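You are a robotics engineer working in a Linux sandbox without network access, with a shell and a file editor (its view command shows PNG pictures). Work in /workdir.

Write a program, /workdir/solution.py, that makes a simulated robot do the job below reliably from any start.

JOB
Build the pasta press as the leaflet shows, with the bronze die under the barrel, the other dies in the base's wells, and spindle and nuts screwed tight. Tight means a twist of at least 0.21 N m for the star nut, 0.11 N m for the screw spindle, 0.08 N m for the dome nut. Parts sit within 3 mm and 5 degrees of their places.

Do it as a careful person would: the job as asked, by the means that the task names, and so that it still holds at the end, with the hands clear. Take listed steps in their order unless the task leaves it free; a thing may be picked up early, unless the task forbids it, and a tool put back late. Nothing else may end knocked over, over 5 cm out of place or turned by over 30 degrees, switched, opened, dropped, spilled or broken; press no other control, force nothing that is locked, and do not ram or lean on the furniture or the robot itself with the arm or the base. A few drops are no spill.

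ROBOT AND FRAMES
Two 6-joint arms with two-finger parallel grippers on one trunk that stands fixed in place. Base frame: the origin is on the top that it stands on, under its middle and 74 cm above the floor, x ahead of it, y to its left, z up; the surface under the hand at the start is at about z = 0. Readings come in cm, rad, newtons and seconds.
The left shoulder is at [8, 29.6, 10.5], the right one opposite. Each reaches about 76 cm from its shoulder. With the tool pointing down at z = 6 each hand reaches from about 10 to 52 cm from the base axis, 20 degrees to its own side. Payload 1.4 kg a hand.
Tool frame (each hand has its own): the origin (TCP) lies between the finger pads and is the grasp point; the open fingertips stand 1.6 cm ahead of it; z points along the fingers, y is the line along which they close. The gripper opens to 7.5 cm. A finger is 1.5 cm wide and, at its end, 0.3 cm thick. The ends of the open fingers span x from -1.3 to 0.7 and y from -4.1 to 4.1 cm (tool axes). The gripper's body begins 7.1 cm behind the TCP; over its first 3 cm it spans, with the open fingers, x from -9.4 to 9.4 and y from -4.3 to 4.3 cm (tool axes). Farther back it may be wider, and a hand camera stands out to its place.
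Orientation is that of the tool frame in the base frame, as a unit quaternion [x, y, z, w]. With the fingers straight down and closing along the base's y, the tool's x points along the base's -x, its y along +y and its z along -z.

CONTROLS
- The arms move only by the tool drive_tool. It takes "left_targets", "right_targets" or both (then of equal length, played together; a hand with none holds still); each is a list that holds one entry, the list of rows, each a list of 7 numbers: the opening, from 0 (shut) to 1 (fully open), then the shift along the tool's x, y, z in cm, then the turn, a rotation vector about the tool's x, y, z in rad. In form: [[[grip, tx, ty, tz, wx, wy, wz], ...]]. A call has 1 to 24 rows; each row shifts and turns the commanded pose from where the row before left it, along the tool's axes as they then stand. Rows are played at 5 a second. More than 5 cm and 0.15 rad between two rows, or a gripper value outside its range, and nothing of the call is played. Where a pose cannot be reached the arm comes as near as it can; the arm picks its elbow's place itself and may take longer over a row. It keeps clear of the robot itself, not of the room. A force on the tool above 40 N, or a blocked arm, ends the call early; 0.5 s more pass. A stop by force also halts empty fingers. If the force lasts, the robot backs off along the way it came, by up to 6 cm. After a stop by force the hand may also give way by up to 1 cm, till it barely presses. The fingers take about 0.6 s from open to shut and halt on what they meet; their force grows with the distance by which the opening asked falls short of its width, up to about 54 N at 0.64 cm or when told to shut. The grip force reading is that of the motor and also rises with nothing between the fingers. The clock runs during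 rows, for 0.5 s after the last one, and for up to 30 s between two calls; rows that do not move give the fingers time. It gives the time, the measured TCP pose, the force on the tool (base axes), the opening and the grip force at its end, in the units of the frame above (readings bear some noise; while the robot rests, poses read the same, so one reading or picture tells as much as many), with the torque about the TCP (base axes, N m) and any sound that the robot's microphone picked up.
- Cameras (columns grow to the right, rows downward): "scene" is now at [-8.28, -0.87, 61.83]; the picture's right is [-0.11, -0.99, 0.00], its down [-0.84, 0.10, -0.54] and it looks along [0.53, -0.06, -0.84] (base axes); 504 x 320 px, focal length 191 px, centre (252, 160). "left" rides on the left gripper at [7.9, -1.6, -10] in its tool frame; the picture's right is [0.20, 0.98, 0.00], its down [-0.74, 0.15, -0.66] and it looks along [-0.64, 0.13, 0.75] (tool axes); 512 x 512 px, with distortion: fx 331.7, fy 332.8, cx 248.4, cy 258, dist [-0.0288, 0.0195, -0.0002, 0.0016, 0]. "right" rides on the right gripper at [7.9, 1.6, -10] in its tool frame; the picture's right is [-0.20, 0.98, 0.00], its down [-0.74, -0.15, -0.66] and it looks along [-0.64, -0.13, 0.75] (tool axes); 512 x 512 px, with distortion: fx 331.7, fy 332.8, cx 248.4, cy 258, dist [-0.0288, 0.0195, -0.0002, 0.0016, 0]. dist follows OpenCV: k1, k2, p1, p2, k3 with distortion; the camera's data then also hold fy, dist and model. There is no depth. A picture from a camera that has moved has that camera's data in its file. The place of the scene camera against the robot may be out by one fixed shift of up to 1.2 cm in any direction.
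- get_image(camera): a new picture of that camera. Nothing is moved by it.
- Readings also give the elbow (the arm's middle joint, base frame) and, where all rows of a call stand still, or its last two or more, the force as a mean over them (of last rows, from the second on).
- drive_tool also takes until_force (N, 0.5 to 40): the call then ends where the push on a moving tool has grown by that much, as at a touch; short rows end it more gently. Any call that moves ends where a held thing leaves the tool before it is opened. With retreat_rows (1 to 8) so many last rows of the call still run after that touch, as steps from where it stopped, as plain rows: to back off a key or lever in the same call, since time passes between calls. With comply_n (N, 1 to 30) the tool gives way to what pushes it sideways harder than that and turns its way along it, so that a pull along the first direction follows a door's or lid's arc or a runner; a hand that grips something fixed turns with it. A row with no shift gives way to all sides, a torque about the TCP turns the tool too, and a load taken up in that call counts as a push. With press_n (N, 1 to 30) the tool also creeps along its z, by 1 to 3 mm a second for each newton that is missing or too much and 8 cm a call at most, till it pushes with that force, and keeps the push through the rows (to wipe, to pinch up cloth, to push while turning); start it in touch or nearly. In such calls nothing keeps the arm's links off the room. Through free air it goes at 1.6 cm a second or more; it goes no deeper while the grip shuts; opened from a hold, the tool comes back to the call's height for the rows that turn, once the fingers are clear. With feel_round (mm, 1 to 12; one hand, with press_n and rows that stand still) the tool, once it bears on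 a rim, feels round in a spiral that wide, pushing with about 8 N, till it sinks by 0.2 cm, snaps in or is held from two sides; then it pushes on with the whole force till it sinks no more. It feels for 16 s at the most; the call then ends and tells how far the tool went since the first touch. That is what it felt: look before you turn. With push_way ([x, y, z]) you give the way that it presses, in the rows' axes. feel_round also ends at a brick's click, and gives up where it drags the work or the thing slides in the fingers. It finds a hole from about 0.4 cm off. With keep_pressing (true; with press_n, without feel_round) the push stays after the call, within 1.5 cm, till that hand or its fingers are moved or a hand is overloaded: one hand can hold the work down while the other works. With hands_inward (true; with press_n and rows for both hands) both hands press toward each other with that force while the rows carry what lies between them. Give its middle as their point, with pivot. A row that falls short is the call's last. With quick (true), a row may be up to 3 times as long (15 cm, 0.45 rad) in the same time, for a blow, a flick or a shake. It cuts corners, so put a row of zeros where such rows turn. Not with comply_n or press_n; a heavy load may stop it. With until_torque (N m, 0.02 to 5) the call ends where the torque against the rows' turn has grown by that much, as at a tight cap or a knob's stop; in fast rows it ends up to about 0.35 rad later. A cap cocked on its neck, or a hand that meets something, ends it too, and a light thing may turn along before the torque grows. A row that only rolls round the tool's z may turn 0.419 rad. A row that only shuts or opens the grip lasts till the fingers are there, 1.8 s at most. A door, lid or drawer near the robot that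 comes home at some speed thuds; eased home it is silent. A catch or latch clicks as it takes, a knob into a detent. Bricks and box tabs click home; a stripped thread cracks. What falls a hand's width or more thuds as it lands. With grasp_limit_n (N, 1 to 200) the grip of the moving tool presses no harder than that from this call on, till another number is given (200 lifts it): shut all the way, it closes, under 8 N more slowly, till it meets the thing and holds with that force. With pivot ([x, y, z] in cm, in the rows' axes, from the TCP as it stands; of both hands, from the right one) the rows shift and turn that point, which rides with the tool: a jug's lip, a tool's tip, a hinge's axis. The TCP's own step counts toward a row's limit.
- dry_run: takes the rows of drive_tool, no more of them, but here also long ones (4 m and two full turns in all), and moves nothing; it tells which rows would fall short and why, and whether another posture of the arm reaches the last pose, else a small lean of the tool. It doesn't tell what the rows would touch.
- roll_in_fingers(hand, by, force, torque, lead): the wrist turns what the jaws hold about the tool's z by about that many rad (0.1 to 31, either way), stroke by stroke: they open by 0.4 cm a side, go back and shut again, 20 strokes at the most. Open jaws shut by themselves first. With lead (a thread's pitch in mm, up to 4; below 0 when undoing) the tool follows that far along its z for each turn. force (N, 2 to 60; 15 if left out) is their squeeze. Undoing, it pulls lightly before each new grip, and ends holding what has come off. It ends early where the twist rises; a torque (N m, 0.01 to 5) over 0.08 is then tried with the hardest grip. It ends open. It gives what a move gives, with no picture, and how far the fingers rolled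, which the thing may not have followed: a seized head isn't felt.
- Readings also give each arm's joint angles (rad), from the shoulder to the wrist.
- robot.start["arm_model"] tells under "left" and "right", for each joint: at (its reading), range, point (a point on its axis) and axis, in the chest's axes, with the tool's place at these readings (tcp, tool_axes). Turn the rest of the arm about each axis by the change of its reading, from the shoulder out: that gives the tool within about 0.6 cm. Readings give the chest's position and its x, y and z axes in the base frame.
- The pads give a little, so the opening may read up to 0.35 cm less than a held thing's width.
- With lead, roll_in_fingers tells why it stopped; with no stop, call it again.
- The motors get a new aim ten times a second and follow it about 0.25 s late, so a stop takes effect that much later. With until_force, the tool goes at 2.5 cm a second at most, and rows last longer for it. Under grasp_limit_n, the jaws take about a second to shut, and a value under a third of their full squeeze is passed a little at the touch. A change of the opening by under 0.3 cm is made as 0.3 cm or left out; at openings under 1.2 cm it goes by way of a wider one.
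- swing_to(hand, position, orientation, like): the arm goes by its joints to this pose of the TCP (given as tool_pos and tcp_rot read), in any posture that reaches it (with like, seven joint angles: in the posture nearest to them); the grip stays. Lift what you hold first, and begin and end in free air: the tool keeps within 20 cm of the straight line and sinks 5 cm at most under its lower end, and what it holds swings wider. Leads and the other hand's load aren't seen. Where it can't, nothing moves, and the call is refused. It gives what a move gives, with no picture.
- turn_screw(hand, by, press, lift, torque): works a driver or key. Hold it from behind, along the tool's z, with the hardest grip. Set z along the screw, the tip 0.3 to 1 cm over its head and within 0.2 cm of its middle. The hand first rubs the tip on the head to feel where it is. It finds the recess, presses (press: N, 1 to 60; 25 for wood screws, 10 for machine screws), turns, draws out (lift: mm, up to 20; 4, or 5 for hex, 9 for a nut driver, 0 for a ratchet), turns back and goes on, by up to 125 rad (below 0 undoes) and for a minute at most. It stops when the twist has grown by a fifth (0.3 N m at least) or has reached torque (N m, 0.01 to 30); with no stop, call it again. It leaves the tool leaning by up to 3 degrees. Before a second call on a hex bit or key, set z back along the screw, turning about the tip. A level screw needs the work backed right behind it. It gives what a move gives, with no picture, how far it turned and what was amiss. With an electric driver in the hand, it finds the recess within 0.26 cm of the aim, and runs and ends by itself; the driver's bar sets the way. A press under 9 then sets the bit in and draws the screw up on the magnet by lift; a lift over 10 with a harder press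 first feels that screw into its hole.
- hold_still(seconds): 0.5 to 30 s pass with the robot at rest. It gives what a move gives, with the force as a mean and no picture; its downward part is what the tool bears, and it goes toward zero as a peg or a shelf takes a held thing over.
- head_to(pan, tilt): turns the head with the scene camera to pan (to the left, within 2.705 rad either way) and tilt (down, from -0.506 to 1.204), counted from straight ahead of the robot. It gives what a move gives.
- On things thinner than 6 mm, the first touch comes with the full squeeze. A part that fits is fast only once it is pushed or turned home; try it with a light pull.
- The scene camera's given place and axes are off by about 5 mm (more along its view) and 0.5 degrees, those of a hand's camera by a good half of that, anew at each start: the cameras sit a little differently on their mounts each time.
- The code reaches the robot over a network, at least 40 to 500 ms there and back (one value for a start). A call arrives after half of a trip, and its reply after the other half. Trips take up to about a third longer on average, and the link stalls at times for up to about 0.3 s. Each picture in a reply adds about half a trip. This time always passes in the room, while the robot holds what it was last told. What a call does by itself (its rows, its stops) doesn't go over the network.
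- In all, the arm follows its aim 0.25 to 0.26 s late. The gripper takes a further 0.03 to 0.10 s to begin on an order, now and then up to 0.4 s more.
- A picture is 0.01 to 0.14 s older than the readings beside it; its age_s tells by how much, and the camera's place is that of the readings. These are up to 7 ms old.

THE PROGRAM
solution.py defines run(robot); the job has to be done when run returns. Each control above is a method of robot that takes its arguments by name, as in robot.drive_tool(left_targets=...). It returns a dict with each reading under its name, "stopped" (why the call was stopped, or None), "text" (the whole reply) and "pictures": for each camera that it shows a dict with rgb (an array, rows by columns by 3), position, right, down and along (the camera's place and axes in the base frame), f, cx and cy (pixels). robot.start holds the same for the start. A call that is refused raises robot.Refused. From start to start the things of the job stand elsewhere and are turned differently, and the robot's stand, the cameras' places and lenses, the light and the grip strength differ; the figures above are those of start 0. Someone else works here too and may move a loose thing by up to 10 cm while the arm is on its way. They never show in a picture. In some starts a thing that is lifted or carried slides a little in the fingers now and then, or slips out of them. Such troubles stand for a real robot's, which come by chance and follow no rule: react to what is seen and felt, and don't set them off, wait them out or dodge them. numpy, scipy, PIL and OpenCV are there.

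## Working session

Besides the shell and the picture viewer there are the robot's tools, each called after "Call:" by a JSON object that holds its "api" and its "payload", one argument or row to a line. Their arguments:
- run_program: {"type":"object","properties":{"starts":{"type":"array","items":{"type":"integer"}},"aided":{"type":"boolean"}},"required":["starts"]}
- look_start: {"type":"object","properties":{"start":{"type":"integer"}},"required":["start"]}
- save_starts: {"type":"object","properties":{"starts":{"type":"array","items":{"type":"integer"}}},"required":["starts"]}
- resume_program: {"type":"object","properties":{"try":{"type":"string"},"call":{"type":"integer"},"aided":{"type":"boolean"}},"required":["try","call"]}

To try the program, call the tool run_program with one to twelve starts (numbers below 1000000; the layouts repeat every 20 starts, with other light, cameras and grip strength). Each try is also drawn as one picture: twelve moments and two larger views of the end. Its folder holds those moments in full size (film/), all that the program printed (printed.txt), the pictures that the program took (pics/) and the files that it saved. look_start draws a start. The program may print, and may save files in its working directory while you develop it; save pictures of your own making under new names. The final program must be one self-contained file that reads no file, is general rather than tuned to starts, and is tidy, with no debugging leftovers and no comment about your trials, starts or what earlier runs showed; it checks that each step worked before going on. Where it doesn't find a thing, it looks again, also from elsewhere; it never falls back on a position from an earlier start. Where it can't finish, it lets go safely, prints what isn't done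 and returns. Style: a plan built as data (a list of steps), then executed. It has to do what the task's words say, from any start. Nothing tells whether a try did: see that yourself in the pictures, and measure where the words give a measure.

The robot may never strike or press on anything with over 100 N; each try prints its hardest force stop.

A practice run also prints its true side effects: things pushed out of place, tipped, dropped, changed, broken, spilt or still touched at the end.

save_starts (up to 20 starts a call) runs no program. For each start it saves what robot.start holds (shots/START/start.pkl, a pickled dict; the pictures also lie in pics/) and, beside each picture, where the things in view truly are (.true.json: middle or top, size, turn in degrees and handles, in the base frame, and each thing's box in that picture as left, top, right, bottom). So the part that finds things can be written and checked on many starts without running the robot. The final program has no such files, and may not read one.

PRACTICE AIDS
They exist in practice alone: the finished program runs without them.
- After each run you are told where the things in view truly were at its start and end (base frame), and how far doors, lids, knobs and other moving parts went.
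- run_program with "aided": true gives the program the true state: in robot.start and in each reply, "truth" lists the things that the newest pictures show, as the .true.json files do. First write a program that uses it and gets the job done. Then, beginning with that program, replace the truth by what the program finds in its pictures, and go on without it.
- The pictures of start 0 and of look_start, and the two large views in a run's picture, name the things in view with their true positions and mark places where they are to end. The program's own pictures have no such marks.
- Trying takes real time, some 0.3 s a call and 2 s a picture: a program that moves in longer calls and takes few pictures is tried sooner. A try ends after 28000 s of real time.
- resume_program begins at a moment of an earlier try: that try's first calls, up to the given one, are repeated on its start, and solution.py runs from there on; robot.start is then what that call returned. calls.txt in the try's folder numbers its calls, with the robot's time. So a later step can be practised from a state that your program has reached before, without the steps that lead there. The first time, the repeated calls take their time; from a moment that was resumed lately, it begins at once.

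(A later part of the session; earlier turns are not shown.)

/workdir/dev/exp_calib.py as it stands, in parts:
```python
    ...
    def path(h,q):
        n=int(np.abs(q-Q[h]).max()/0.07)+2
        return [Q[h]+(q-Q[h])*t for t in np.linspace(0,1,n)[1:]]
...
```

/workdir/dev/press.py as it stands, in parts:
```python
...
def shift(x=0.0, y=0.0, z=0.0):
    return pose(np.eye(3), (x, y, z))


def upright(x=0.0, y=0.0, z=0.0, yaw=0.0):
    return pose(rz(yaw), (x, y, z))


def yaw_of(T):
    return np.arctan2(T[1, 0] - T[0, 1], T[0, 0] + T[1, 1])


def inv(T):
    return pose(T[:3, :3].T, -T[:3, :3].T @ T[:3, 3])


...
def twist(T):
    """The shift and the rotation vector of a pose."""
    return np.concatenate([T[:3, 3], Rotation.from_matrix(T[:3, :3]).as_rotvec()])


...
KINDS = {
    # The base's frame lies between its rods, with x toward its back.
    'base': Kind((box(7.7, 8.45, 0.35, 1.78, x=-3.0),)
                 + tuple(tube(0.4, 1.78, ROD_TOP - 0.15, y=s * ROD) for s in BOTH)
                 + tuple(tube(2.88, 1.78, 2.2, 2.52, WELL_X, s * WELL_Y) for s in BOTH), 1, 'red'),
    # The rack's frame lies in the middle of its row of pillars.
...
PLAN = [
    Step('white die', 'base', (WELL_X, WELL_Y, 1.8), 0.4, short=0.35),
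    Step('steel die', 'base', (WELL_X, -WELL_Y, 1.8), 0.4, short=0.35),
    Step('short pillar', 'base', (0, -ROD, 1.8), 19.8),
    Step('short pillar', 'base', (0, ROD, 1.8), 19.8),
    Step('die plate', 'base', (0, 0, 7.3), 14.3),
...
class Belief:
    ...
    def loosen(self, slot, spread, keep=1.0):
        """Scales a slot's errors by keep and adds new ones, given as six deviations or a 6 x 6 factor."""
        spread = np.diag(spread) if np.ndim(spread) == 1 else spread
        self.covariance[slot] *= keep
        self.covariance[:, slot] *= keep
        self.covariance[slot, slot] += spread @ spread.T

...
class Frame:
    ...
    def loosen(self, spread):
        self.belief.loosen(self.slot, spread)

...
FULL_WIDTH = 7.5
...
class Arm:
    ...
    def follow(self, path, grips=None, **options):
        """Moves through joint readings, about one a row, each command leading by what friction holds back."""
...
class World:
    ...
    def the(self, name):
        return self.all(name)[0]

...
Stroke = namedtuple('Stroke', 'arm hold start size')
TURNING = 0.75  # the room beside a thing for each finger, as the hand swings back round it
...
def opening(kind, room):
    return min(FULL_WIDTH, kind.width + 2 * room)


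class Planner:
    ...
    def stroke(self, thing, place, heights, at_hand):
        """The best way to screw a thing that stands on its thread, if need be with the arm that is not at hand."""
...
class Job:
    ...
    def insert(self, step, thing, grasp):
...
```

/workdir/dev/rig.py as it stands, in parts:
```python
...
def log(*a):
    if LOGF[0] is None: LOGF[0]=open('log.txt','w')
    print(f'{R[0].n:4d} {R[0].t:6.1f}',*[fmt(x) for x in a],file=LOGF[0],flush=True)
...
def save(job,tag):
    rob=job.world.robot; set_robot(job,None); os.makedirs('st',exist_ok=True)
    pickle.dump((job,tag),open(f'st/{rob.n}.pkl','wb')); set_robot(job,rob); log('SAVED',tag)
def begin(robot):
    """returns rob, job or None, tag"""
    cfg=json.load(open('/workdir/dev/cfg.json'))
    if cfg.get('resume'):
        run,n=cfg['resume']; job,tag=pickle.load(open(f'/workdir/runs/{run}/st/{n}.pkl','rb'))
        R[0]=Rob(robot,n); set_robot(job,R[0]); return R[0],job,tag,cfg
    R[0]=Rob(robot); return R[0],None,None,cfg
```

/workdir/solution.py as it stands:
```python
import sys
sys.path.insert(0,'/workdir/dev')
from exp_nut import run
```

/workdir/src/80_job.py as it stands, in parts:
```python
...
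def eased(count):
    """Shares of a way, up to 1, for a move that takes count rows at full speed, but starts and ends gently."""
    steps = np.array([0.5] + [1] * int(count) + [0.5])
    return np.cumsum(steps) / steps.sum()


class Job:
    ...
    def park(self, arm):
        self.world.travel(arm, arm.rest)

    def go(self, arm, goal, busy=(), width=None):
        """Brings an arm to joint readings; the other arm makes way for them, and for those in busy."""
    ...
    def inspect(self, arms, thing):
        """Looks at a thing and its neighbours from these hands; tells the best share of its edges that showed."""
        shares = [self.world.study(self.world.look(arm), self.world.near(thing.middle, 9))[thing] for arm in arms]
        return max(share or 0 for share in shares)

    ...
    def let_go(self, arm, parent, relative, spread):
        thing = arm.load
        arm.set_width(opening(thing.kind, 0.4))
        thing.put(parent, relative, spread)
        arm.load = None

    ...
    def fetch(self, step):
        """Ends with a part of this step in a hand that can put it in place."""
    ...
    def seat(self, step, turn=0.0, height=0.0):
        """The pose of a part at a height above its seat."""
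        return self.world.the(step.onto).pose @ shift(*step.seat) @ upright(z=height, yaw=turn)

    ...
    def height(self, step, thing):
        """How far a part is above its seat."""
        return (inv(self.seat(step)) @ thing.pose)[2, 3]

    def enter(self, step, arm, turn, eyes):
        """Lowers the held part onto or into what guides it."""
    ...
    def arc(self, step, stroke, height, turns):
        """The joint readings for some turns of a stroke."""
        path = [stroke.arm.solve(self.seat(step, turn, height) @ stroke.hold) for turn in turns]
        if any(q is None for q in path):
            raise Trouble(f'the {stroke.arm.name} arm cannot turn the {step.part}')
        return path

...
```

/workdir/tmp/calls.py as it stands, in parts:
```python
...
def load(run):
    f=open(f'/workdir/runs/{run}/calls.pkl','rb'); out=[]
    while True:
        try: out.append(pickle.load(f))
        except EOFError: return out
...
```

```bash
cd /workdir && cat src/80_job.py dev/exp_nut.py dev/rig.py dev/steps.py dev/truth.py build.py dev/cfg.json
```

```text
# ---------------------------------------------------------------- handling the parts

HOVER = 0.5  # how far above its entry a part is lined up
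SLIP = np.array([0.12, 0.02, 0.12, 0.004, 0.03, 0.004])  # how a part may sit in the fingers, about the pad


def eased(count):
    """Shares of a way, up to 1, for a move that takes count rows at full speed, but starts and ends gently."""
    steps = np.array([0.5] + [1] * int(count) + [0.5])
    return np.cumsum(steps) / steps.sum()


class Job:
    def __init__(self, robot):
        self.world = World(robot)
        self.planner = Planner(self.world)

    # Getting about.

    def park(self, arm):
        self.world.travel(arm, arm.rest)

    def go(self, arm, goal, busy=(), width=None):
        """Brings an arm to joint readings; the other arm makes way for them, and for those in busy."""
        world, other = self.world, self.world.other(arm)
        if goal is None:
            raise Trouble(f'the {arm.name} arm cannot reach that far')
        if any(world.apart(arm, q, other.q) < ROOMY for q in [goal, *busy] if q is not None):
            self.park(other)
        try:
            world.travel(arm, goal, width)
        except Blocked:
            self.park(other)
            world.travel(arm, goal, width)

    def inspect(self, arms, thing):
        """Looks at a thing and its neighbours from these hands; tells the best share of its edges that showed."""
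        shares = [self.world.study(self.world.look(arm), self.world.near(thing.middle, 9))[thing] for arm in arms]
        return max(share or 0 for share in shares)

    # Taking.

    def pick(self, thing, grasp):
        arm, kind = grasp.arm, thing.kind

        def tool(height):
            return shift(z=height) @ thing.pose @ grasp.hold
        lift = lift_for(kind)
        self.go(arm, arm.solve(tool(lift)), [arm.solve(tool(0))], opening(kind, 0.8))
        thing.loosen(standing(kind, 0.1, 0.02, 0))
        if self.inspect([arm], thing) <= SEEN:
            raise Trouble(f'the {thing.name} is not where it was')
        arm.slide(tool(lift - 1))
        arm.slide(tool(1.0))
        self.inspect([arm], thing)
        arm.approach(tool(0), [0.2, 0.2, 0.12])
        arm.set_width(0)
        log('gripped', arm.width, 'off', twist(inv(tool(0)) @ arm.pose))  # DEBUG
        if abs(arm.width - kind.width) > 0.6:
            raise Trouble(f'the fingers missed the {thing.name}')
        self.attach(arm, thing, grasp.hold)
        arm.move(z=lift, step=0.8)

    def attach(self, arm, thing, hold):
        """From now on the thing rides with the hand, in the middle between its fingers."""
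        relative = inv(arm.pose) @ thing.pose
        off_middle = (relative @ hold @ PAD)[1, 3]
        thing.put(arm, shift(y=-off_middle) @ relative, np.zeros(6))
        arm.load = thing
        self.doubt_hold(arm, SLIP + [0, 0.03, 0, 0.01, 0, 0.01])

    def doubt_hold(self, arm, spread):
        arm.load.loosen(lever(inv(arm.load.relative) @ PAD, ORIGIN) @ np.diag(spread))

    def let_go(self, arm, parent, relative, spread):
        thing = arm.load
        arm.set_width(opening(thing.kind, 0.4))
        thing.put(parent, relative, spread)
        arm.load = None

    def set_down(self, thing, grasp, spot):
        arm = grasp.arm

        def tool(height):
            return spot @ upright(z=height, yaw=grasp.turn) @ inv(thing.relative)
        self.go(arm, arm.solve(tool(3)), [arm.solve(tool(0))])
        self.doubt_hold(arm, SLIP)
        self.inspect([arm], thing)
        arm.slide(tool(0.8))
        arm.slide(tool(-0.1), step=0.3)
        self.let_go(arm, None, upright(*thing.pose[:2, 3], 0, yaw_of(thing.pose)), standing(thing.kind, 0.2, 0.05))
        self.inspect([arm], thing)

    def fetch(self, step):
        """Ends with a part of this step in a hand that can put it in place."""
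        planner, place = self.planner, self.world.the(step.onto).pose @ shift(*step.seat)
        loose = [thing for thing in self.world.all(step.part) if not thing.mounted]
        for _ in range(3):
            plans = [(planner.direct(thing, thing.pose, place, step.heights, step.pitch > 0), thing) for thing in loose]
            plans = [(grasp, thing) for grasp, thing in plans if grasp]
            if plans:
                grasp, thing = min(plans, key=lambda plan: plan[0].cost)
                log('direct', grasp.arm.name, grasp.cost, np.degrees(np.arccos(-grasp.hold[2, 2])))  # DEBUG
                self.pick(thing, grasp)
                return thing, grasp
            for thing in loose:
                grasp, spot, _ = planner.staged(thing, place, step.heights, step.pitch > 0)
                if grasp:
                    log('staged', grasp.arm.name, grasp.cost, spot[:2, 3])  # DEBUG
                    self.pick(thing, grasp)
                    self.set_down(thing, grasp, spot)
                    break
        raise Trouble(f'no hand can bring the {step.part} to its place')

    # Fitting.

    def post_watcher(self, arm, step, part_pose, readings):
        """Brings the other hand to where it sees the part and its entry from the side. Returns the hands that look."""
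        world, watcher, thing = self.world, self.world.other(arm), arm.load
        skin = thing.kind.skin[thing.kind.skin[:, 2] < 2.5]
        points = apply(part_pose, np.concatenate([skin, skin[skin[:, 2] < 0.1] - [0, 0, HOVER + 0.3]]))
        middle = points.mean(0)
        own = (arm.chain(readings[0])[0] @ arm.camera.relative)[:3, 3] - middle

        def merit(eye):
            ray = eye - middle
            across = norm(np.cross(own / norm(own), ray / norm(ray)))
            return across ** 2 / norm(ray) * np.exp(-3 * (ray[2] / norm(ray) - 0.35) ** 2)
        try:
            goal = world.vantage(watcher, points, (18, 30), merit, [thing, world.the(step.onto)], readings + [arm.q],
                                 lambda eye: arm.hides(points, eye, readings[0]))
            world.travel(watcher, goal, FULL_WIDTH)
        except Trouble:
            log('no watcher')  # DEBUG
            return [arm]
        return [arm, watcher]

    def seat(self, step, turn=0.0, height=0.0):
        """The pose of a part at a height above its seat."""
        return self.world.the(step.onto).pose @ shift(*step.seat) @ upright(z=height, yaw=turn)

    def line_up(self, step, arm, turn, eyes):
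        """Brings the held part to just above its entry."""
        thing, height = arm.load, step.entry + HOVER
        self.doubt_hold(arm, SLIP)
        if self.inspect(eyes, thing) <= SEEN:
            raise Trouble(f'the {thing.name} does not show in the hand')
        for _ in range(3):
            arm.approach(self.seat(step, turn, height) @ inv(thing.relative), [0.08, 0.08, 0.2])
            self.inspect(eyes, thing)
            miss = twist(inv(self.seat(step, turn, height)) @ thing.pose)
            log('miss', miss, 'sd', self.world.doubt(thing, self.world.the(step.onto)))  # DEBUG
            if norm(miss[:2]) < 0.1 and norm(miss[3:5]) < 0.02 and (thing.kind.fold != 2 or abs(miss[5]) < 0.01):
                break

    def height(self, step, thing):
        """How far a part is above its seat."""
        return (inv(self.seat(step)) @ thing.pose)[2, 3]

    def enter(self, step, arm, turn, eyes):
        """Lowers the held part onto or into what guides it."""
        thing = arm.load
        depth = max(step.entry - 0.9, step.bite - 0.3, step.short - 0.3)
        for _ in range(4):
            self.line_up(step, arm, turn, eyes)
            arm.move(z=depth - self.height(step, thing), step=0.25)
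            log('in', self.height(step, thing) - depth)  # DEBUG
            if self.height(step, thing) > max(depth, step.bite, step.short) + 0.25:
                arm.wiggle(0.25)
                log('wiggled', self.height(step, thing) - depth)  # DEBUG
            self.doubt_hold(arm, SLIP)
            self.inspect(eyes, thing)
            log('seen', twist(inv(self.seat(step, turn, depth)) @ thing.pose))  # DEBUG
            if self.height(step, thing) < max(step.entry - 0.55, 0.2):
                return
            arm.move(z=2.0)
        raise Trouble(f'the {thing.name} does not go in')

    def present(self, step, thing, grasp):
        """Carries a part to its entry and starts it there. Returns the hands that look at it."""
        arm, hold = grasp.arm, inv(thing.relative)
        readings = [arm.solve(self.seat(step, grasp.turn, height) @ hold) for height in step.heights[::-1]]
        if step.pitch:
            readings += [arm.solve(self.seat(step, grasp.turn - turn, step.bite) @ hold) for turn in (0.5, 1.0)]
        busy = [q for q in readings if q is not None]
        self.go(arm, readings[0], busy)
        eyes = self.post_watcher(arm, step, self.seat(step, grasp.turn, step.entry + HOVER), busy)
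        self.enter(step, arm, grasp.turn, eyes)
        return eyes

    def insert(self, step, thing, grasp):
        arm, onto, turn = grasp.arm, self.world.the(step.onto), grasp.turn

        def tool(height):
            return self.seat(step, turn, height) @ inv(thing.relative)
        eyes = self.present(step, thing, grasp)
        if step.entry > 1.2:
            arm.slide(tool(step.short + 0.5), step=0.6, until_force=15)
            arm.slide(tool(step.short - 0.15), step=0.3)
            log('down', twist(inv(self.seat(step, turn, step.short)) @ thing.pose))  # DEBUG
        self.let_go(arm, onto, shift(*step.seat) @ upright(yaw=turn), [0.1, 0.1, 0.2, 0.02, 0.02, 0.01])
        share = self.inspect(eyes, thing)
        log('check', share, twist(inv(self.seat(step, turn)) @ thing.pose))  # DEBUG
        thing.put(onto, upright(*thing.relative[:2, 3], step.seat[2], yaw_of(thing.relative)),
                  standing(thing.kind, 0.04, 0.005))
        thing.mounted = True
        self.world.the('base').loosen(standing(KINDS['base'], 0.03, 0.003, 0))

    # Screwing.

    def arc(self, step, stroke, height, turns):
        """The joint readings for some turns of a stroke."""
        path = [stroke.arm.solve(self.seat(step, turn, height) @ stroke.hold) for turn in turns]
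        if any(q is None for q in path):
            raise Trouble(f'the {stroke.arm.name} arm cannot turn the {step.part}')
        return path

    def turn(self, step, stroke, height, pace):
        """Makes a stroke with the part in the fingers. Tells whether it came to a stop."""
        turns = stroke.start - stroke.size * eased(stroke.size / pace)
        try:
            stroke.arm.follow(self.arc(step, stroke, height, turns), until_torque=step.tight + 0.12)
        except Halted:
            return True
        return False

    def take_again(self, step, stroke, height):
        """Opens the fingers, swings them back to the start of a stroke and shuts them."""
        arm, kind = stroke.arm, KINDS[step.part]
        path = self.arc(step, stroke, height, stroke.start - stroke.size * eased(stroke.size / 0.13)[::-1])
        path = [arm.goal] + path + self.arc(step, stroke, height, [stroke.start] * 3)
        arm.follow(path, [opening(kind, TURNING) / FULL_WIDTH] * (len(path) - 1) + [0.0])

    def do(self, step):
        self.insert(step, *self.fetch(step))
from rig import *
def tr(rob,name):
    return [(t['centre'],t['foot_top_z'],t['yaw'],t['tilt']) for t in rob.truth if t['name']==name and t['centre'][2]>10]
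def extra(r): return [l for l in r['text'].split('\n') if not l.startswith(('t:','left_','right_','chest','head pan')) and 'joints allow' not in l]
def run(robot):
    rob,job,k,cfg=begin(robot); w=job.world
    try:
        step=PLAN[13]; thing,arm,turn,size,eyes=k; name='star nut'
        job.enter(step,arm,turn,eyes); log('truth',tr(rob,name))
        h=step.bite; s=Stroke(arm,inv(thing.relative),turn,1.0)
        log(job.turn(step,s,h-0.3,0.1)); job.inspect(eyes,thing); log('truth',tr(rob,name),job.height(step,thing))
        job.let_go(arm,w.the(step.onto),shift(*step.seat)@upright(z=h,yaw=turn-1),[.05,.05,.2,.02,.02,.1]); job.inspect(eyes,thing); log('truth',tr(rob,name),job.height(step,thing))
        job.park(eyes[1]); h=job.height(step,thing)
        s=job.planner.stroke(thing,job.seat(step),(0,h),arm); arm=s.arm; log(arm.name,np.degrees(np.arccos(-s.hold[2,2])),np.degrees(s.size))
        job.go(arm,job.arc(step,s,h,[s.start])[0],width=opening(thing.kind,TURNING)); arm.set_width(0)
        for n in range(30):
            stop=job.turn(step,s,h,0.13 if h>0.2 else 0.07); r=rob.last
            h-=step.pitch*s.size/2/np.pi
            if stop or n%4==3:
                thing.loosen([0,0,.05,0,0,.5]); job.inspect([arm],thing); log('   ',h,job.height(step,thing),tr(rob,name))
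            log('stroke',n,stop,twist(inv(job.seat(step,s.start-s.size,h)@s.hold)@arm.pose),r[arm.name+'_force'],r[arm.name+'_wrist_torque'],r[arm.name+'_grip_width'],extra(r))
            if stop: break
            job.take_again(step,s,h)
        save(job,(thing,s))
        for lim in (0.33,0.33,0.5,0.7,1.0,1.4,2.0):
            T=arm.chain(arm.goal)[0]; c=thing.pose[:3,3]; y0=yaw_of(arm.pose@inv(s.hold))
            try: arm.follow([arm.solve(nudge(T,np.array([0,0,0,0,0,-a]),c)) for a in np.arange(1,13)*0.025],until_torque=lim)
            except Halted: pass
            r=rob.last; job.inspect([arm],thing); log('more',lim,np.degrees(yaw_of(arm.pose@inv(s.hold))-y0),r[arm.name+'_wrist_torque'],r[arm.name+'_grip_width'],extra(r),tr(rob,name))
    except Exception: log(traceback.format_exc()[-900:])
"""development rig: call counting, overlays, state pickles"""
import press, pickle, time, os, json, traceback
from press import *
np.set_printoptions(precision=2,suppress=True,linewidth=170)
class Rob:
    def __init__(s,robot,n=0):
        s._r=robot; s.start=robot.start; s.Refused=robot.Refused; s.n=n; s.t=robot.start.get('t',0); s.last=robot.start; s.f=open('calls.pkl','wb'); s.t0=time.time()
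        pickle.dump(('start',{},robot.start,n),s.f)
    def __getattr__(s,name):
        if name.startswith('_'): raise AttributeError(name)
        f=getattr(s._r,name)
        def call(**k):
            r=f(**k); s.n+=1; s.t=r.get('t',s.t)
            if 't' in r: s.last=r
            if r.get('truth'): s.truth=r['truth']
            pickle.dump((name,k,r,s.n),s.f); s.f.flush()
            if r.get('stopped'): log('STOPPED',r['stopped'])
            return r
        return call
R=[None]
def fmt(a):
    if isinstance(a,(float,np.floating)): return f'{a:.2f}'
    if isinstance(a,np.ndarray) and a.shape==(6,): return '['+' '.join(f'{10*x:.1f}' for x in a[:3])+' mm '+' '.join(f'{np.degrees(x):.1f}' for x in a[3:])+' deg]'
    return str(a)
LOGF=[None]
def log(*a):
    if LOGF[0] is None: LOGF[0]=open('log.txt','w')
    print(f'{R[0].n:4d} {R[0].t:6.1f}',*[fmt(x) for x in a],file=LOGF[0],flush=True)
press.log=log
def overlay(w,view,shares,name):
    im=cv2.resize(view.rgb[:,:,::-1],None,fx=2,fy=2,interpolation=cv2.INTER_CUBIC)
    for t,sh in shares.items():
        if sh is None: continue
        m=Match(view,t.kind.shape,t.pose,np.zeros((6,1)),t.middle,w.cover(view.eye,[t]))
        for p in m.edges(np.zeros(1))[1]: cv2.circle(im,(int((p[0]*2+.5)*16),int((p[1]*2+.5)*16)),14,(0,255,0) if sh>SEEN else (255,0,255),-1,cv2.LINE_AA,4)
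    if view.rgb.shape[0]==512: im=im[::-1,::-1].copy()
    os.makedirs('ov',exist_ok=True); cv2.imwrite(f'ov/{name}.jpg',im,[cv2.IMWRITE_JPEG_QUALITY,88])
_study=World.study
def study(w,view,things):
    before={t:t.middle-view.eye for t in things}
    sh=_study(w,view,things)
    cam=next((a.name for a in w.arms if a.camera is view.camera),'scene')
    log('   look',cam,'; '.join(f'{t.name} {s:.2f} d{10*norm(t.middle-view.eye-before[t]):.1f}' for t,s in sh.items() if s is not None))
    overlay(w,view,sh,f'{R[0].n:04d}')
    rob=w.robot; w.robot=None
    for a in w.arms: a.robot=None
    cov=w.belief.covariance; w.belief.covariance=None
    with open('looks.pkl','ab') as f: pickle.dump((R[0].n,cam,view.pose,w,[sh.get(t) for t in w.things]),f)
    w.belief.covariance=cov; w.robot=rob
    for a in w.arms: a.robot=rob
    return sh
World.study=study
def set_robot(job,robot):
    job.world.robot=robot
    for a in job.world.arms: a.robot=robot
def save(job,tag):
    rob=job.world.robot; set_robot(job,None); os.makedirs('st',exist_ok=True)
    pickle.dump((job,tag),open(f'st/{rob.n}.pkl','wb')); set_robot(job,rob); log('SAVED',tag)
def begin(robot):
    """returns rob, job or None, tag"""
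    cfg=json.load(open('/workdir/dev/cfg.json'))
    if cfg.get('resume'):
        run,n=cfg['resume']; job,tag=pickle.load(open(f'/workdir/runs/{run}/st/{n}.pkl','rb'))
        R[0]=Rob(robot,n); set_robot(job,R[0]); return R[0],job,tag,cfg
    R[0]=Rob(robot); return R[0],None,None,cfg
from rig import *
from truth import *
def which(robot):
    b=[t for t in robot.start['truth'] if t['name']=='press base'][0]
    return min(range(20),key=lambda n:norm(dict(layout(n))['base'][:2,3]-tpose(b)[:2,3]))
def setup(rob):
    job=Job(rob); w=job.world; furnish(w,which(rob),0.3)
    for a in w.arms: a.rise()
    for a in w.arms: job.park(a)
    for a,names in zip(w.arms,(['steel die','rack','base'],['piston','base'])):
        for n in names:
            t=w.the(n); p=t.pose[:3,3]; pts=p+np.concatenate([ring(8)*6,[[0,0,0]]])
            q=w.vantage(a,pts,(24,42),lambda eye:(eye[2]-p[2])/norm(eye-p)**1.5,[t],[w.other(a).q])
            job.go(a,q); w.study(w.look(a),w.near(p,25))
        job.park(a)
    return job
def run(robot):
    rob,job,k,cfg=begin(robot)
    try:
        if job is None: job=setup(rob); k=0; save(job,0)
        exec(cfg.get('fix',''))
        for k in range(k,cfg['until']):
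            if k in cfg.get('skip',[]): continue
            log('STEP',k,PLAN[k].part); job.do(PLAN[k]); save(job,k+1)
    except Exception: log(traceback.format_exc()[-900:])
    print('real',round(time.time()-rob.t0),'cpu',round(time.process_time()))
from press import *
import json,glob,pickle,os
NAME={'press base':'base','brass washer':'washer','crosshead bar':'crosshead','brass barrel':'barrel','nylon piston':'piston','hand wheel':'wheel','screw spindle':'spindle'}
def tpose(t):
    T=upright(*t['centre'][:2],t['foot_top_z'][0],np.radians(t['yaw']+90))
    return T@shift(x=3) if t['name']=='press base' else T
def layout(n):
    """all that is known of layout n: list of (name, pose)"""
    f=f'/workdir/dev/layouts/{n%20}.pkl'
    return [(NAME.get(t['name'],t['name']),tpose(t)) for t in pickle.load(open(f,'rb'))]
def rebuild():
    os.makedirs('/workdir/dev/layouts',exist_ok=True)
    for n in range(20):
        got=[]
        def take(ts):
            for t in ts:
                same=[g for g in got if g['name']==t['name']]
                if len(same)<(2 if t['name'] in('short pillar','long pillar','brass washer','star nut') else 1) and not any(norm(np.subtract(g['centre'],t['centre']))<1.5 for g in same): got.append(t)
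        for f in glob.glob(f'/workdir/shots/{n}/pics/*.true.json'): take(json.load(open(f))['things'])
        for f in glob.glob('/workdir/runs/0*/log.pkl'):
            r=f.split('/')[-2]
            if int(r.split('start')[1])%20==n and int(r[:3]) in SURVEYS:
                for l in pickle.load(open(f,'rb')): take(l[2].get('truth',[]))
        pickle.dump(got,open(f'/workdir/dev/layouts/{n}.pkl','wb')); print(n,len(got),end='; ')
SURVEYS=(5,8,11,12)
def rack_of(L):
    pil=[T for k,T in L if 'pillar' in k]; p=np.array([T[:2,3] for T in pil]); d=np.linalg.svd(p-p.mean(0))[2][0]; d*=np.sign(d@pil[0][:2,1])
    return upright(*p.mean(0),0,np.arctan2(-d[0],d[1]))
def furnish(w,n,noise=0.0,place=0.5):
    L=layout(n); rng=np.random.default_rng(n)
    def off(T): return shift(*rng.normal(0,noise,2))@T
    for k,T in L:
        if 'pillar' not in k and k not in('washer','spindle'): w.add(k,None,off(T),standing(KINDS[k],place,0.05))
    rack=w.add('rack',None,off(rack_of(L)),standing(KINDS['rack'],place,0.03))
    for k,*p in RACK: w.add(k,rack,shift(*p),standing(KINDS[k],0.05))
    w.add('leaflet',None,w.the('base').pose@upright(12.5,-21,0,-0.1),np.zeros(6))
if __name__=='__main__': rebuild()
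import glob,sys
src=''.join(open(f).read() for f in sorted(glob.glob('/workdir/src/*.py')))
open('/workdir/dev/press.py','w').write(src)
if len(sys.argv)>1 and sys.argv[1]=='final': open('/workdir/solution.py','w').write(''.join(l for l in src.splitlines(True) if '# DEBUG' not in l))
elif len(sys.argv)>1: open('/workdir/solution.py','w').write(f"import sys\nsys.path.insert(0,'/workdir/dev')\nfrom {sys.argv[1]} import run\n")
{"resume":["021_start101",516]}
```

```bash
cd /workdir && grep -v "look\|approach" runs/022_start101/log.txt | cut -c1-330; echo; grep -v "look\|approach" runs/021_start101/log.txt | cut -c1-300 | tail -45; cat tmp/calls.py; ls start0/pics shots/1/pics
```

```text
 523 1096.6 miss [0.0 0.2 0.5 mm -0.0 -0.2 -0.2 deg] sd [0.3 0.2 0.2 mm 0.3 0.3 0.4 deg]
 524 1100.1 in 0.28
 526 1100.1 seen [0.3 0.1 2.8 mm 0.1 -0.6 -0.3 deg]
 526 1100.1 truth [([34.3, 4.0, 21.9], [20.9, 22.9], -117.0, 0)]
 527 1105.0 False
 529 1105.0 truth [([34.3, 4.0, 21.9], [20.9, 22.9], -174.0, 0)] 0.76
 532 1108.2 truth [([34.3, 4.0, 21.9], [20.9, 22.9], -174.0, 0)] 0.76
 534 1116.8    travel right [-0.4 1.0 -0.6 mm -0.3 -0.2 -0.4 deg]
 534 1116.8 left 40.00 110.00
 536 1126.4    travel left [-0.8 0.7 -1.1 mm 0.2 -0.0 0.1 deg]
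 538 1129.0 STOPPED stopped in row 4 (left hand): the torque grew by the amount asked; the commanded pose is now the measured one
 539 1129.0     0.72 0.76 [([34.3, 4.0, 21.9], [20.9, 22.9], -176.0, 0)]
 539 1129.0 stroke 0 True [-6.3 -5.9 3.3 mm -64.9 -0.3 -77.6 deg] [-3.0, 5.5, -3.6] [-0.05, -0.39, -0.06] 2.77 ['stopped in row 4 (left hand): the torque grew by the amount asked; the commanded pose is now the measured one']
 539 1129.0 SAVED (<press.Thing object at 0x7ff29ff7d940>, Stroke(arm=<press.Arm object at 0x7ff29ff7d7f0>, hold=array([[-0.66, -0.5 ,  0.56, -0.5 ],
       [-0.38,  0.87,  0.32, -0.29],
       [-0.64,  0.  , -0.77,  2.17],
       [ 0.  ,  0.  ,  0.  ,  1.  ]]), start=np.float64(5.934119456780721), size=np.float64(1.9198621771937625)))
 541 1134.2 more 0.33 -15.84 [0.24, 0.05, 0.1] 2.77 [] [([34.3, 4.0, 21.9], [20.9, 22.9], 168.0, 0)]
 543 1137.9 more 0.33 -16.87 [0.15, 0.12, 0.1] 2.77 [] [([34.3, 4.0, 21.9], [20.9, 22.9], 151.0, 0)]
 545 1141.6 more 0.50 -16.92 [-0.06, -0.05, 0.09] 2.75 [] [([34.3, 4.0, 21.9], [20.9, 22.9], 134.0, 0)]
 547 1145.3 more 0.70 -17.58 [-0.33, -0.3, 0.11] 2.75 [] [([34.3, 4.0, 21.9], [20.9, 22.9], 117.0, 0)]
 549 1149.1 more 1.00 -16.47 [0.16, 0.13, 0.11] 2.75 [] [([34.3, 4.0, 21.9], [20.9, 22.9], 100.0, 0)]
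 551 1152.8 more 1.40 -17.43 [0.05, -0.01, 0.07] 2.75 [] [([34.3, 4.0, 21.9], [20.9, 22.9], 83.0, 0)]
 551 1152.8 Traceback (most recent call last):
  File "/workdir/dev/exp_nut.py", line 27, in run
    try: arm.follow([arm.solve(nudge(T,np.array([0,0,0,0,0,-a]),c)) for a in np.arange(1,13)*0.025],until_torque=lim)
         ~~~~~~~~~~^^^^^^^^^^^^^^^^^^^^^^^^^^^^^^^^^^^^^^^^^^^^^^^^^^^^^^^^^^^^^^^^^^^^^^^^^^^^^^^^^^^^^^^^^^^^^^^^^^
  File "/workdir/dev/press.py", line 918, in follow
    self.heading = np.clip(self.heading + (q - self.goal) / 0.001, -1, 1)
                                           ~~^~~~~~~~~~~
TypeError: unsupported operand type(s) for -: 'NoneType' and 'float'


 487 1025.1 gripped 2.75 off [0.9 -0.3 0.6 mm -0.0 0.3 0.2 deg]
 491 1034.8    travel right [-0.6 0.8 -0.7 mm -0.1 0.1 -0.1 deg]
 493 1044.0    travel left [-0.2 0.5 0.4 mm -0.2 0.2 -0.1 deg]
 498 1049.1 direct left 0.96 35.00
 499 1053.4    travel left [-0.1 0.0 0.5 mm 0.2 0.4 -0.1 deg]
 506 1063.3 gripped 2.75 off [-0.2 -0.5 -0.4 mm 0.0 -0.2 -0.1 deg]
 507 1065.6 swing [330. 330. 100.]
 508 1071.3    travel left [-1.8 -0.8 1.2 mm -0.0 -0.1 -0.1 deg]
 510 1079.6    travel right [0.3 -0.1 0.6 mm -0.0 0.2 0.3 deg]
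 516 1086.3 miss [0.1 0.6 -0.5 mm -0.0 0.3 0.2 deg] sd [0.3 0.2 0.2 mm 0.3 0.3 0.5 deg]
 516 1086.3 truth [([34.3, 4.1, 23.0], [22.0, 24.0], -117.0, 1)] 1.85
 516 1086.3 SAVED (<press.Thing object at 0x7f21f4085250>, <press.Arm object at 0x7f21f408d6a0>, np.float64(5.759586531581287), np.float64(1.7453292519943295), [<press.Arm object at 0x7f21f408d6a0>, <press.Arm object at 0x7f21f3e00690>])
 519 1089.8 down [([34.2, 4.1, 22.4], [21.3, 23.4], -117.0, 1)] 1.36 [2.7, -3.0, 8.1]
 521 1095.8 stroke 0 [0.8 -0.5 -2.4 mm -0.4 0.3 1.7 deg] [([34.2, 3.9, 22.3], [21.3, 23.3], 143.0, 1)] [-5.4, 2.5, -5.6] [0.03, -0.09, 0.08] 2.75 []
 523 1101.5   back [2.3 -1.4 0.3 mm -0.2 -0.2 -2.1 deg]
 526 1107.8 stroke 1 [0.6 -0.5 0.1 mm -0.1 0.1 2.0 deg] [([34.3, 4.0, 21.9], [20.9, 22.9], 43.0, 0)] [-6.4, 1.8, 0.1] [0.17, 0.01, 0.08] 3.10 []
 528 1113.6   back [1.8 0.1 4.4 mm -0.4 -0.7 -1.9 deg]
 531 1120.5 stroke 2 [1.8 -0.7 0.1 mm -0.3 -0.6 1.9 deg] [([34.3, 4.0, 21.9], [20.9, 22.9], -54.0, 0)] [-4.6, 1.8, 0.4] [0.02, 0.37, 0.1] 3.10 []
 533 1126.2   back [3.4 0.5 4.7 mm -0.5 -0.8 -1.8 deg]
 536 1132.2 stroke 3 [1.7 0.4 -0.0 mm -0.3 -0.2 2.1 deg] [([34.3, 4.0, 21.8], [20.8, 22.8], -155.0, 0)] [-4.4, 1.8, 0.2] [0.26, 0.26, 0.11] 2.75 []
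 538 1137.9   back [3.2 -2.1 5.1 mm -0.6 -1.0 -1.9 deg]
 541 1143.5 stroke 4 [0.3 -0.8 0.2 mm -0.5 0.0 2.3 deg] [([34.3, 4.0, 21.8], [20.8, 22.8], 105.0, 0)] [-5.1, 2.0, 0.8] [0.2, 0.31, 0.08] 3.12 []
 543 1149.3   back [2.6 -0.3 5.0 mm -0.6 -0.7 -2.0 deg]
 546 1155.3 stroke 5 [1.0 -0.1 0.1 mm -0.5 -0.3 2.3 deg] [([34.3, 4.0, 21.8], [20.8, 22.8], 8.0, 0)] [-4.5, 2.1, 0.3] [0.0, 0.26, 0.07] 3.08 []
 548 1161.0   back [2.8 -0.5 5.4 mm -0.5 -0.8 -1.8 deg]
 551 1168.3 stroke 6 [0.4 -0.3 0.2 mm -0.2 -0.4 1.9 deg] [([34.3, 4.0, 21.7], [20.7, 22.7], -95.0, 0)] [-4.1, 0.9, 0.3] [0.05, 0.19, 0.13] 2.73 []
 553 1174.0   back [2.7 -0.4 6.2 mm -0.5 -0.9 -1.9 deg]
 556 1179.5 stroke 7 [1.1 -0.1 0.2 mm -0.6 -0.6 2.8 deg] [([34.3, 4.0, 21.7], [20.7, 22.7], 166.0, 0)] [-4.7, 1.6, 0.5] [0.15, 0.46, 0.1] 3.12 []
 558 1185.2   back [1.5 -1.1 5.7 mm -0.6 -0.9 -1.9 deg]
 561 1190.8 stroke 8 [-1.9 -2.5 0.1 mm -0.7 0.3 2.8 deg] [([34.3, 4.0, 21.7], [20.7, 22.7], 87.0, 0)] [-4.8, 3.2, -0.5] [0.22, 0.25, 0.11] 2.75 []
 563 1196.4   back [2.8 -0.4 5.8 mm -0.7 -1.0 -1.9 deg]
 566 1202.9 stroke 9 [1.0 -0.2 0.1 mm -0.7 -0.6 2.9 deg] [([34.3, 4.0, 21.6], [20.6, 22.6], -13.0, 0)] [-4.6, 2.7, 0.0] [0.19, 0.46, 0.12] 3.15 []
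 568 1208.8   back [2.6 -1.6 6.4 mm -0.6 -1.1 -1.8 deg]
 571 1214.5 stroke 10 [-0.6 -1.9 -0.3 mm -0.4 -0.0 2.5 deg] [([34.3, 4.0, 21.6], [20.6, 22.6], -94.0, 0)] [-4.3, 2.5, -0.2] [0.18, 0.4, 0.11] 2.73 []
 573 1220.1   back [2.8 -0.2 5.0 mm -0.6 -1.0 -2.0 deg]
 576 1226.2 stroke 11 [1.1 -0.1 0.2 mm -0.5 -0.8 2.8 deg] [([34.3, 4.0, 21.6], [20.6, 22.6], 166.0, 0)] [-3.8, 2.1, -0.2] [0.14, 0.42, 0.1] 3.12 []
 578 1231.8   back [2.3 -1.8 5.5 mm -0.7 -1.1 -1.9 deg]
 581 1237.4 stroke 12 [-1.1 -1.8 0.1 mm -0.7 -0.2 3.0 deg] [([34.3, 4.0, 21.5], [20.5, 22.5], 86.0, 0)] [-5.2, 2.2, -1.0] [0.15, 0.4, 0.13] 2.73 []
 583 1243.1   back [2.9 0.1 6.4 mm -0.6 -1.0 -1.6 deg]
 586 1248.7 stroke 13 [1.4 0.3 -0.2 mm -0.5 -0.8 3.2 deg] [([34.3, 4.0, 21.5], [20.5, 22.5], -14.0, 0)] [-4.1, 1.8, 0.4] [0.14, 0.42, 0.1] 3.12 []
 588 1254.3   back [2.7 -1.1 6.3 mm -0.6 -1.2 -1.6 deg]
 591 1260.3 stroke 14 [-0.7 -2.0 0.1 mm -0.8 -0.2 3.1 deg] [([34.3, 4.0, 21.5], [20.5, 22.5], -94.0, 0)] [-4.0, 2.9, 0.2] [0.15, 0.41, 0.09] 2.73 []
 593 1266.3   back [2.6 0.1 6.7 mm -0.6 -1.0 -1.5 deg]
 596 1272.3 stroke 15 [1.2 0.3 -0.0 mm -0.8 -0.6 2.8 deg] [([34.3, 4.0, 21.4], [20.4, 22.4], 166.0, 0)] [-3.9, 1.3, 0.6] [0.13, 0.44, 0.09] 3.12 []
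 598 1278.3   back [2.8 -1.2 7.0 mm -0.8 -1.0 -1.8 deg]
import sys,pickle; sys.path.insert(0,'/workdir/dev')
from press import *
np.set_printoptions(precision=1,suppress=True,linewidth=200)
RD=[2,4]
def load(run):
    f=open(f'/workdir/runs/{run}/calls.pkl','rb'); out=[]
    while True:
        try: out.append(pickle.load(f))
        except EOFError: return out
def rd(r,h): return pose(Rotation.from_quat(r[h+'_tcp_rot']).as_matrix(),r[h+'_tool_pos'])
def walk(run):
    C=load(run); cmd={h:rd(C[0][2],h) for h in SIDES}
    for name,k,r,n in C[1:]:
        if name!='drive_tool': yield name,None,k,r,n,None,None; continue
        for h in SIDES:
            if h+'_targets' in k:
                qs=[]
                for row in k[h+'_targets'][0]:
                    cmd[h]=cmd[h]@pose(Rotation.from_rotvec(np.round(row[4:],RD[1])).as_matrix(),np.round(row[1:4],RD[0])); qs.append(joints_for(SIDES[h],cmd[h]))
                yield name,h,k,r,n,np.array(qs),joints_for(SIDES[h],rd(r,h))
if __name__=='__main__':
    a,b=int(sys.argv[2]),int(sys.argv[3]); last={}
    for name,h,k,r,n,qs,q in walk(sys.argv[1]):
        if h is None: continue
        if a<=n<=b:
            print(n,h[0],len(qs),'t',r['t'],'cmd-q',1e3*(qs[-1]-q),'dq',1e3*(q-last.get(h,q)),'lastdcmd',1e3*(qs[-1]-qs[max(-len(qs),-5)]),'F',np.array(r[h+'_force']),'pos',np.array(r[h+'_tool_pos']).round(2).tolist(),r[h+'_grip_width'])
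        last[h]=q
shots/1/pics:
000_left.json
000_left.png
000_left.true.json
000_right.json
000_right.png
000_right.true.json
000_scene.json
000_scene.png
000_scene.true.json

start0/pics:
000_left.json
000_left.png
000_right.json
000_right.png
000_scene.json
000_scene.png
```

View /workdir/start0/pics/000_scene.png

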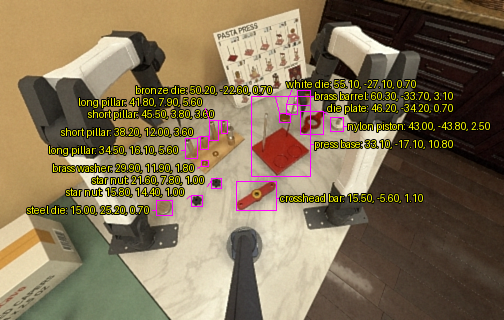

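```bash
cd /workdir && cat > tmp/a.py <<'E'
import sys; sys.path.insert(0,'/workdir/tmp')
from calls import *
np.set_printoptions(precision=3,suppress=True,linewidth=200)
for name,k,r,n in load('022_start101'):
    if n in (527,536,537,538,540):
        print(n,name,{a:b for a,b in k.items() if 'targets' not in a}, r.get('left_force'), r.get('left_wrist_torque'), r.get('left_grip_force'))
        if n in (527,538,540):
            print(np.array(k['left_targets'][0])[:7])
for name,k,r,n in load('022_start101'):
    if n==538: print(r['text'])
E
python3 tmp/a.py
```

```text
527 drive_tool {'until_torque': 0.32999999999999996} [-5.2, 4.4, -6.4] [-0.44, -0.26, 0.11] 59.8
[[ 0.     0.08   0.12   0.18   0.04   0.021  0.047]
 [ 0.    -0.03   0.04  -0.     0.052 -0.001  0.075]
 [ 0.    -0.02   0.05  -0.01   0.051 -0.001  0.075]
 [ 0.    -0.03   0.05  -0.01   0.051 -0.001  0.075]
 [ 0.    -0.02   0.05  -0.     0.051 -0.001  0.075]
 [ 0.    -0.02   0.05  -0.01   0.051 -0.001  0.075]
 [ 0.    -0.01   0.06   0.     0.051 -0.001  0.075]]
536 drive_tool {} [-0.3, -0.5, 2.1] [0.02, -0.01, 0.04] 0.0
537 drive_tool {} [-4.2, 4.8, 0.2] [-0.06, -0.1, 0.06] 59.8
538 drive_tool {'until_torque': 0.32999999999999996} [-3.0, 5.5, -3.6] [-0.05, -0.39, -0.06] 60.0
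[[ 0.    -0.76   0.46  -1.17   0.066 -0.019  0.029]
 [ 0.    -0.05   0.06  -0.01   0.082 -0.002  0.099]
 [ 0.    -0.05   0.08  -0.02   0.082 -0.003  0.099]
 [ 0.    -0.04   0.08  -0.01   0.081 -0.003  0.099]
 [ 0.    -0.04   0.09  -0.01   0.081 -0.002  0.099]
 [ 0.    -0.04   0.1   -0.     0.081 -0.002  0.099]
 [ 0.    -0.03   0.09  -0.01   0.08  -0.002  0.1  ]]
540 drive_tool {'until_torque': 0.33} [2.5, -5.8, 4.4] [0.24, 0.05, 0.1] 60.5
[[ 0.    -0.27   0.16  -0.36   0.036 -0.004  0.013]
 [ 0.    -0.01   0.01  -0.     0.016 -0.     0.019]
 [ 0.    -0.01   0.02  -0.     0.016 -0.001  0.019]
 [ 0.    -0.     0.02  -0.01   0.016 -0.     0.019]
 [ 0.    -0.01   0.01   0.     0.016 -0.     0.019]
 [ 0.    -0.01   0.02  -0.     0.016 -0.     0.019]
 [ 0.    -0.01   0.02  -0.01   0.016 -0.     0.019]]
t: 1129.0
left_tool_pos: [33.49, 3.28, 23.65]
left_tcp_rot: [-0.03, 0.937, -0.006, 0.347]
left_force: [-3.0, 5.5, -3.6]
left_wrist_torque: [-0.05, -0.39, -0.06]
left_grip_width: 2.77
left_grip_force: 60.0
left_joint angles: [0.927, 0.169, 0.0, 1.267, 1.236, 2.124, 0.853]
left_elbow: [9.91, 24.88, 36.52]
right_tool_pos: [22.01, -41.99, 25.98]
right_tcp_rot: [0.242, 0.908, -0.088, 0.331]
right_force: [0.6, -0.3, 0.1]
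right_wrist_torque: [0.0, -0.03, -0.03]
right_grip_width: 7.5
right_grip_force: 0.1
right_joint angles: [-0.712, -0.581, 0.0, 1.772, 1.26, 1.449, -0.147]
right_elbow: [-3.51, -21.81, 32.61]
left joints allow a turn about the tool's z of: [3.142, -1.047]
chest position: [-0.0, -0.0, 10.5]
chest axes: [[1.0, 0.0, 0.0], [0.0, 1.0, 0.0], [0.0, 0.0, 1.0]]
head pan, tilt: [-0.024, 1.005]
stopped in row 4 (left hand): the torque grew by the amount asked; the commanded pose is now the measured one
```

```bash
cd /workdir && python3 - <<'E'
s=open('src/80_job.py').read()
i=s.index("    def turn(self, step, stroke, height, pace):")
s=s[:i]+'''    def twist_on(self, step, stroke, height, start, size, pace):
        """Turns the part in the fingers from start, by size at most. Tells whether its twist ended that."""
        try:
            stroke.arm.follow(self.arc(step, stroke, height, start - size * eased(size / pace)),
                              until_torque=step.tight + MARGIN)
        except Halted:
            return True
        return False

    def turn_of(self, step, stroke):
        """The turn at which the hand stands in a stroke."""
        turn = yaw_of(inv(self.seat(step, stroke.start - stroke.size / 2)) @ stroke.arm.pose @ inv(stroke.hold))
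        return stroke.start - stroke.size / 2 + turn

    def swing_back(self, step, stroke, height):
        """Swings the open fingers back past the start of a stroke and up to it, so that they have no slack."""
        arm, now = stroke.arm, self.turn_of(step, stroke)
        size = stroke.start + RUN_UP - now
        turns = np.append(now + size * eased(abs(size) / 0.135), stroke.start + RUN_UP * np.array([0.5, 0, 0]))
        path = [arm.goal] + self.arc(step, stroke, height, turns)
        arm.follow(path, [opening(KINDS[step.part], TURNING) / FULL_WIDTH] * len(path))
        arm.trim = arm.trim + 0.6 * (arm.goal - arm.q)

    def do(self, step):
        self.insert(step, *self.fetch(step))
'''
s=s.replace("HOVER = 0.5","MARGIN = 0.12  # N m, over the twist that counts as tight\nRUN_UP = 0.06\nHOVER = 0.5",1)
open('src/80_job.py','w').write(s)
E
cat > dev/exp_nut.py <<'E'
from rig import *
def tr(rob,name):
    return [(t['centre'],t['foot_top_z'][0],t['yaw'],t['tilt']) for t in rob.truth if t['name']==name and t['centre'][2]>10]
def extra(r): return [l for l in r['text'].split('\n') if not l.startswith(('t:','left_','right_','chest','head pan')) and 'joints allow' not in l and not l.startswith('stopped')]
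def run(robot):
    rob,job,k,cfg=begin(robot); w=job.world
    try:
        step=PLAN[13]; thing,arm,turn,size,eyes=k; name='star nut'
        job.enter(step,arm,turn,eyes); log('truth',tr(rob,name))
        h=step.bite; s=Stroke(arm,inv(thing.relative),turn,1.0)
        log(job.twist_on(step,s,h-0.3,s.start,s.size,0.1))
        job.let_go(arm,w.the(step.onto),shift(*step.seat)@upright(z=h,yaw=turn-1),[.05,.05,.2,.02,.02,.1]); job.inspect(eyes,thing); log('truth',tr(rob,name),job.height(step,thing))
        job.park(eyes[1]); h=job.height(step,thing)
        s=job.planner.stroke(thing,job.seat(step),(0,h),arm); arm=s.arm; log(arm.name,np.degrees(np.arccos(-s.hold[2,2])),np.degrees(s.size))
        job.go(arm,job.arc(step,s,h,[s.start])[0],width=opening(thing.kind,TURNING))
        for n in range(30):
            job.swing_back(step,s,h); log('   back',twist(inv(job.seat(step,s.start,h)@s.hold)@arm.pose))
            arm.follow([arm.goal],[0.0]); 
            if h<0.25: save(job,(thing,s,h))
            stop=job.twist_on(step,s,h,s.start,s.size,0.135 if h>0.2 else 0.07); r=rob.last
            done=s.start-job.turn_of(step,s); h-=step.pitch*done/2/np.pi
            if stop or n%4==3:
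                thing.loosen([0,0,.05,0,0,.5]); job.inspect([arm],thing); log('   ',h,job.height(step,thing),tr(rob,name))
            log('stroke',n,stop,np.degrees(done),r[arm.name+'_force'],r[arm.name+'_wrist_torque'],r[arm.name+'_grip_width'],extra(r))
            if stop and h<0.25: break
        save(job,(thing,s,h))
        for lim in (0.33,0.33,0.5,0.7,1.0,1.4,2.0):
            y0=job.turn_of(step,s)
            try: arm.follow(job.arc(step,s,h,y0-np.arange(1,13)*0.025),until_torque=lim)
            except Halted: pass
            r=rob.last; job.inspect([arm],thing); log('more',lim,np.degrees(y0-job.turn_of(step,s)),r[arm.name+'_wrist_torque'],r[arm.name+'_grip_width'],extra(r),tr(rob,name),tr(rob,'press base'))
    except Exception: log(traceback.format_exc()[-900:])
E
python3 build.py exp_nut; cat dev/cfg.json
```

```text
{"resume":["021_start101",516]}
```

Call:
{"api": "resume_program", "payload": {
  "try": "021_start101",
  "call": 516,
  "aided": true
}}

```text
start 101: the program ran to its end; ended at 1346 s after 93 calls; force stops 0; side effects: pp nut is still touched; picture: runs/023_start101/film.png
truly, at the start (base frame, cm): press base middle [31.0, 10.1, 10.8], turned -87.0 degrees; short pillar middle [42.7, 36.8, 3.6], turned -77.0 degrees; long pillar middle [41.5, 42.2, 5.6], turned -77.0 degrees; brass washer middle [35.5, 40.8, 1.8], turned -77.0 degrees; short pillar middle [45.2, 26.1, 3.6], turned -77.0 degrees; long pillar middle [43.9, 31.4, 5.6], turned -77.0 degrees; brass washer middle [36.7, 35.4, 1.8], turned -77.0 degrees; die plate middle [17.4, -11.3, 0.7], turned -121.0 degrees; crosshead bar middle [13.4, 16.6, 1.1], turned -91.0 degrees; bronze die middle [34.0, -4.5, 0.7], turned -110.0 degrees;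 white die middle [34.0, -12.7, 0.7], turned -85.0 degrees; brass barrel middle [36.3, -20.2, 3.1], turned -91.0 degrees; nylon piston middle [27.4, -25.3, 2.5], turned -108.0 degrees; hand wheel middle [33.0, -35.9, 1.2], turned -86.0 degrees; star nut middle [18.8, 32.4, 1.0], turned -78.0 degrees; screw spindle middle [38.2, 27.4, 6.8], turned -77.0 degrees
truly, at the end (base frame, cm): press base middle [31.0, 10.0, 10.8], turned -87.0 degrees; short pillar middle [34.2, 3.9, 4.5], turned -116.0 degrees; long pillar middle [34.3, 4.0, 13.4], turned -110.0 degrees; brass washer middle [34.2, 4.0, 20.0], turned -137.0 degrees; short pillar middle [33.8, 16.3, 4.6], turned 176.0 degrees; long pillar middle [33.8, 16.4, 13.4], turned -67.0 degrees; brass washer middle [33.7, 16.4, 20.0], turned -107.0 degrees; die plate middle [34.1, 10.1, 8.0], turned -87.0 degrees; crosshead bar middle [34.0, 10.2, 19.2], turned -88.0 degrees; white die middle [26.5, 13.4, 2.5], turned -76.0 degrees; steel die middle [26.8, 6.3, 2.5], turned -148.0 degrees; brass barrel middle [34.2, 10.0, 11.8], turned -28.0 degrees; nylon piston middle [34.1, 10.1, 12.1], turned -48.0 degrees; hand wheel middle [33.0, -35.9, 1.2], turned -86.0 degrees; star nut middle [34.3, 4.0, 21.2], turned 173.0 degrees; screw spindle middle [38.2, 27.3, 6.8], turned -77.0 degrees
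```

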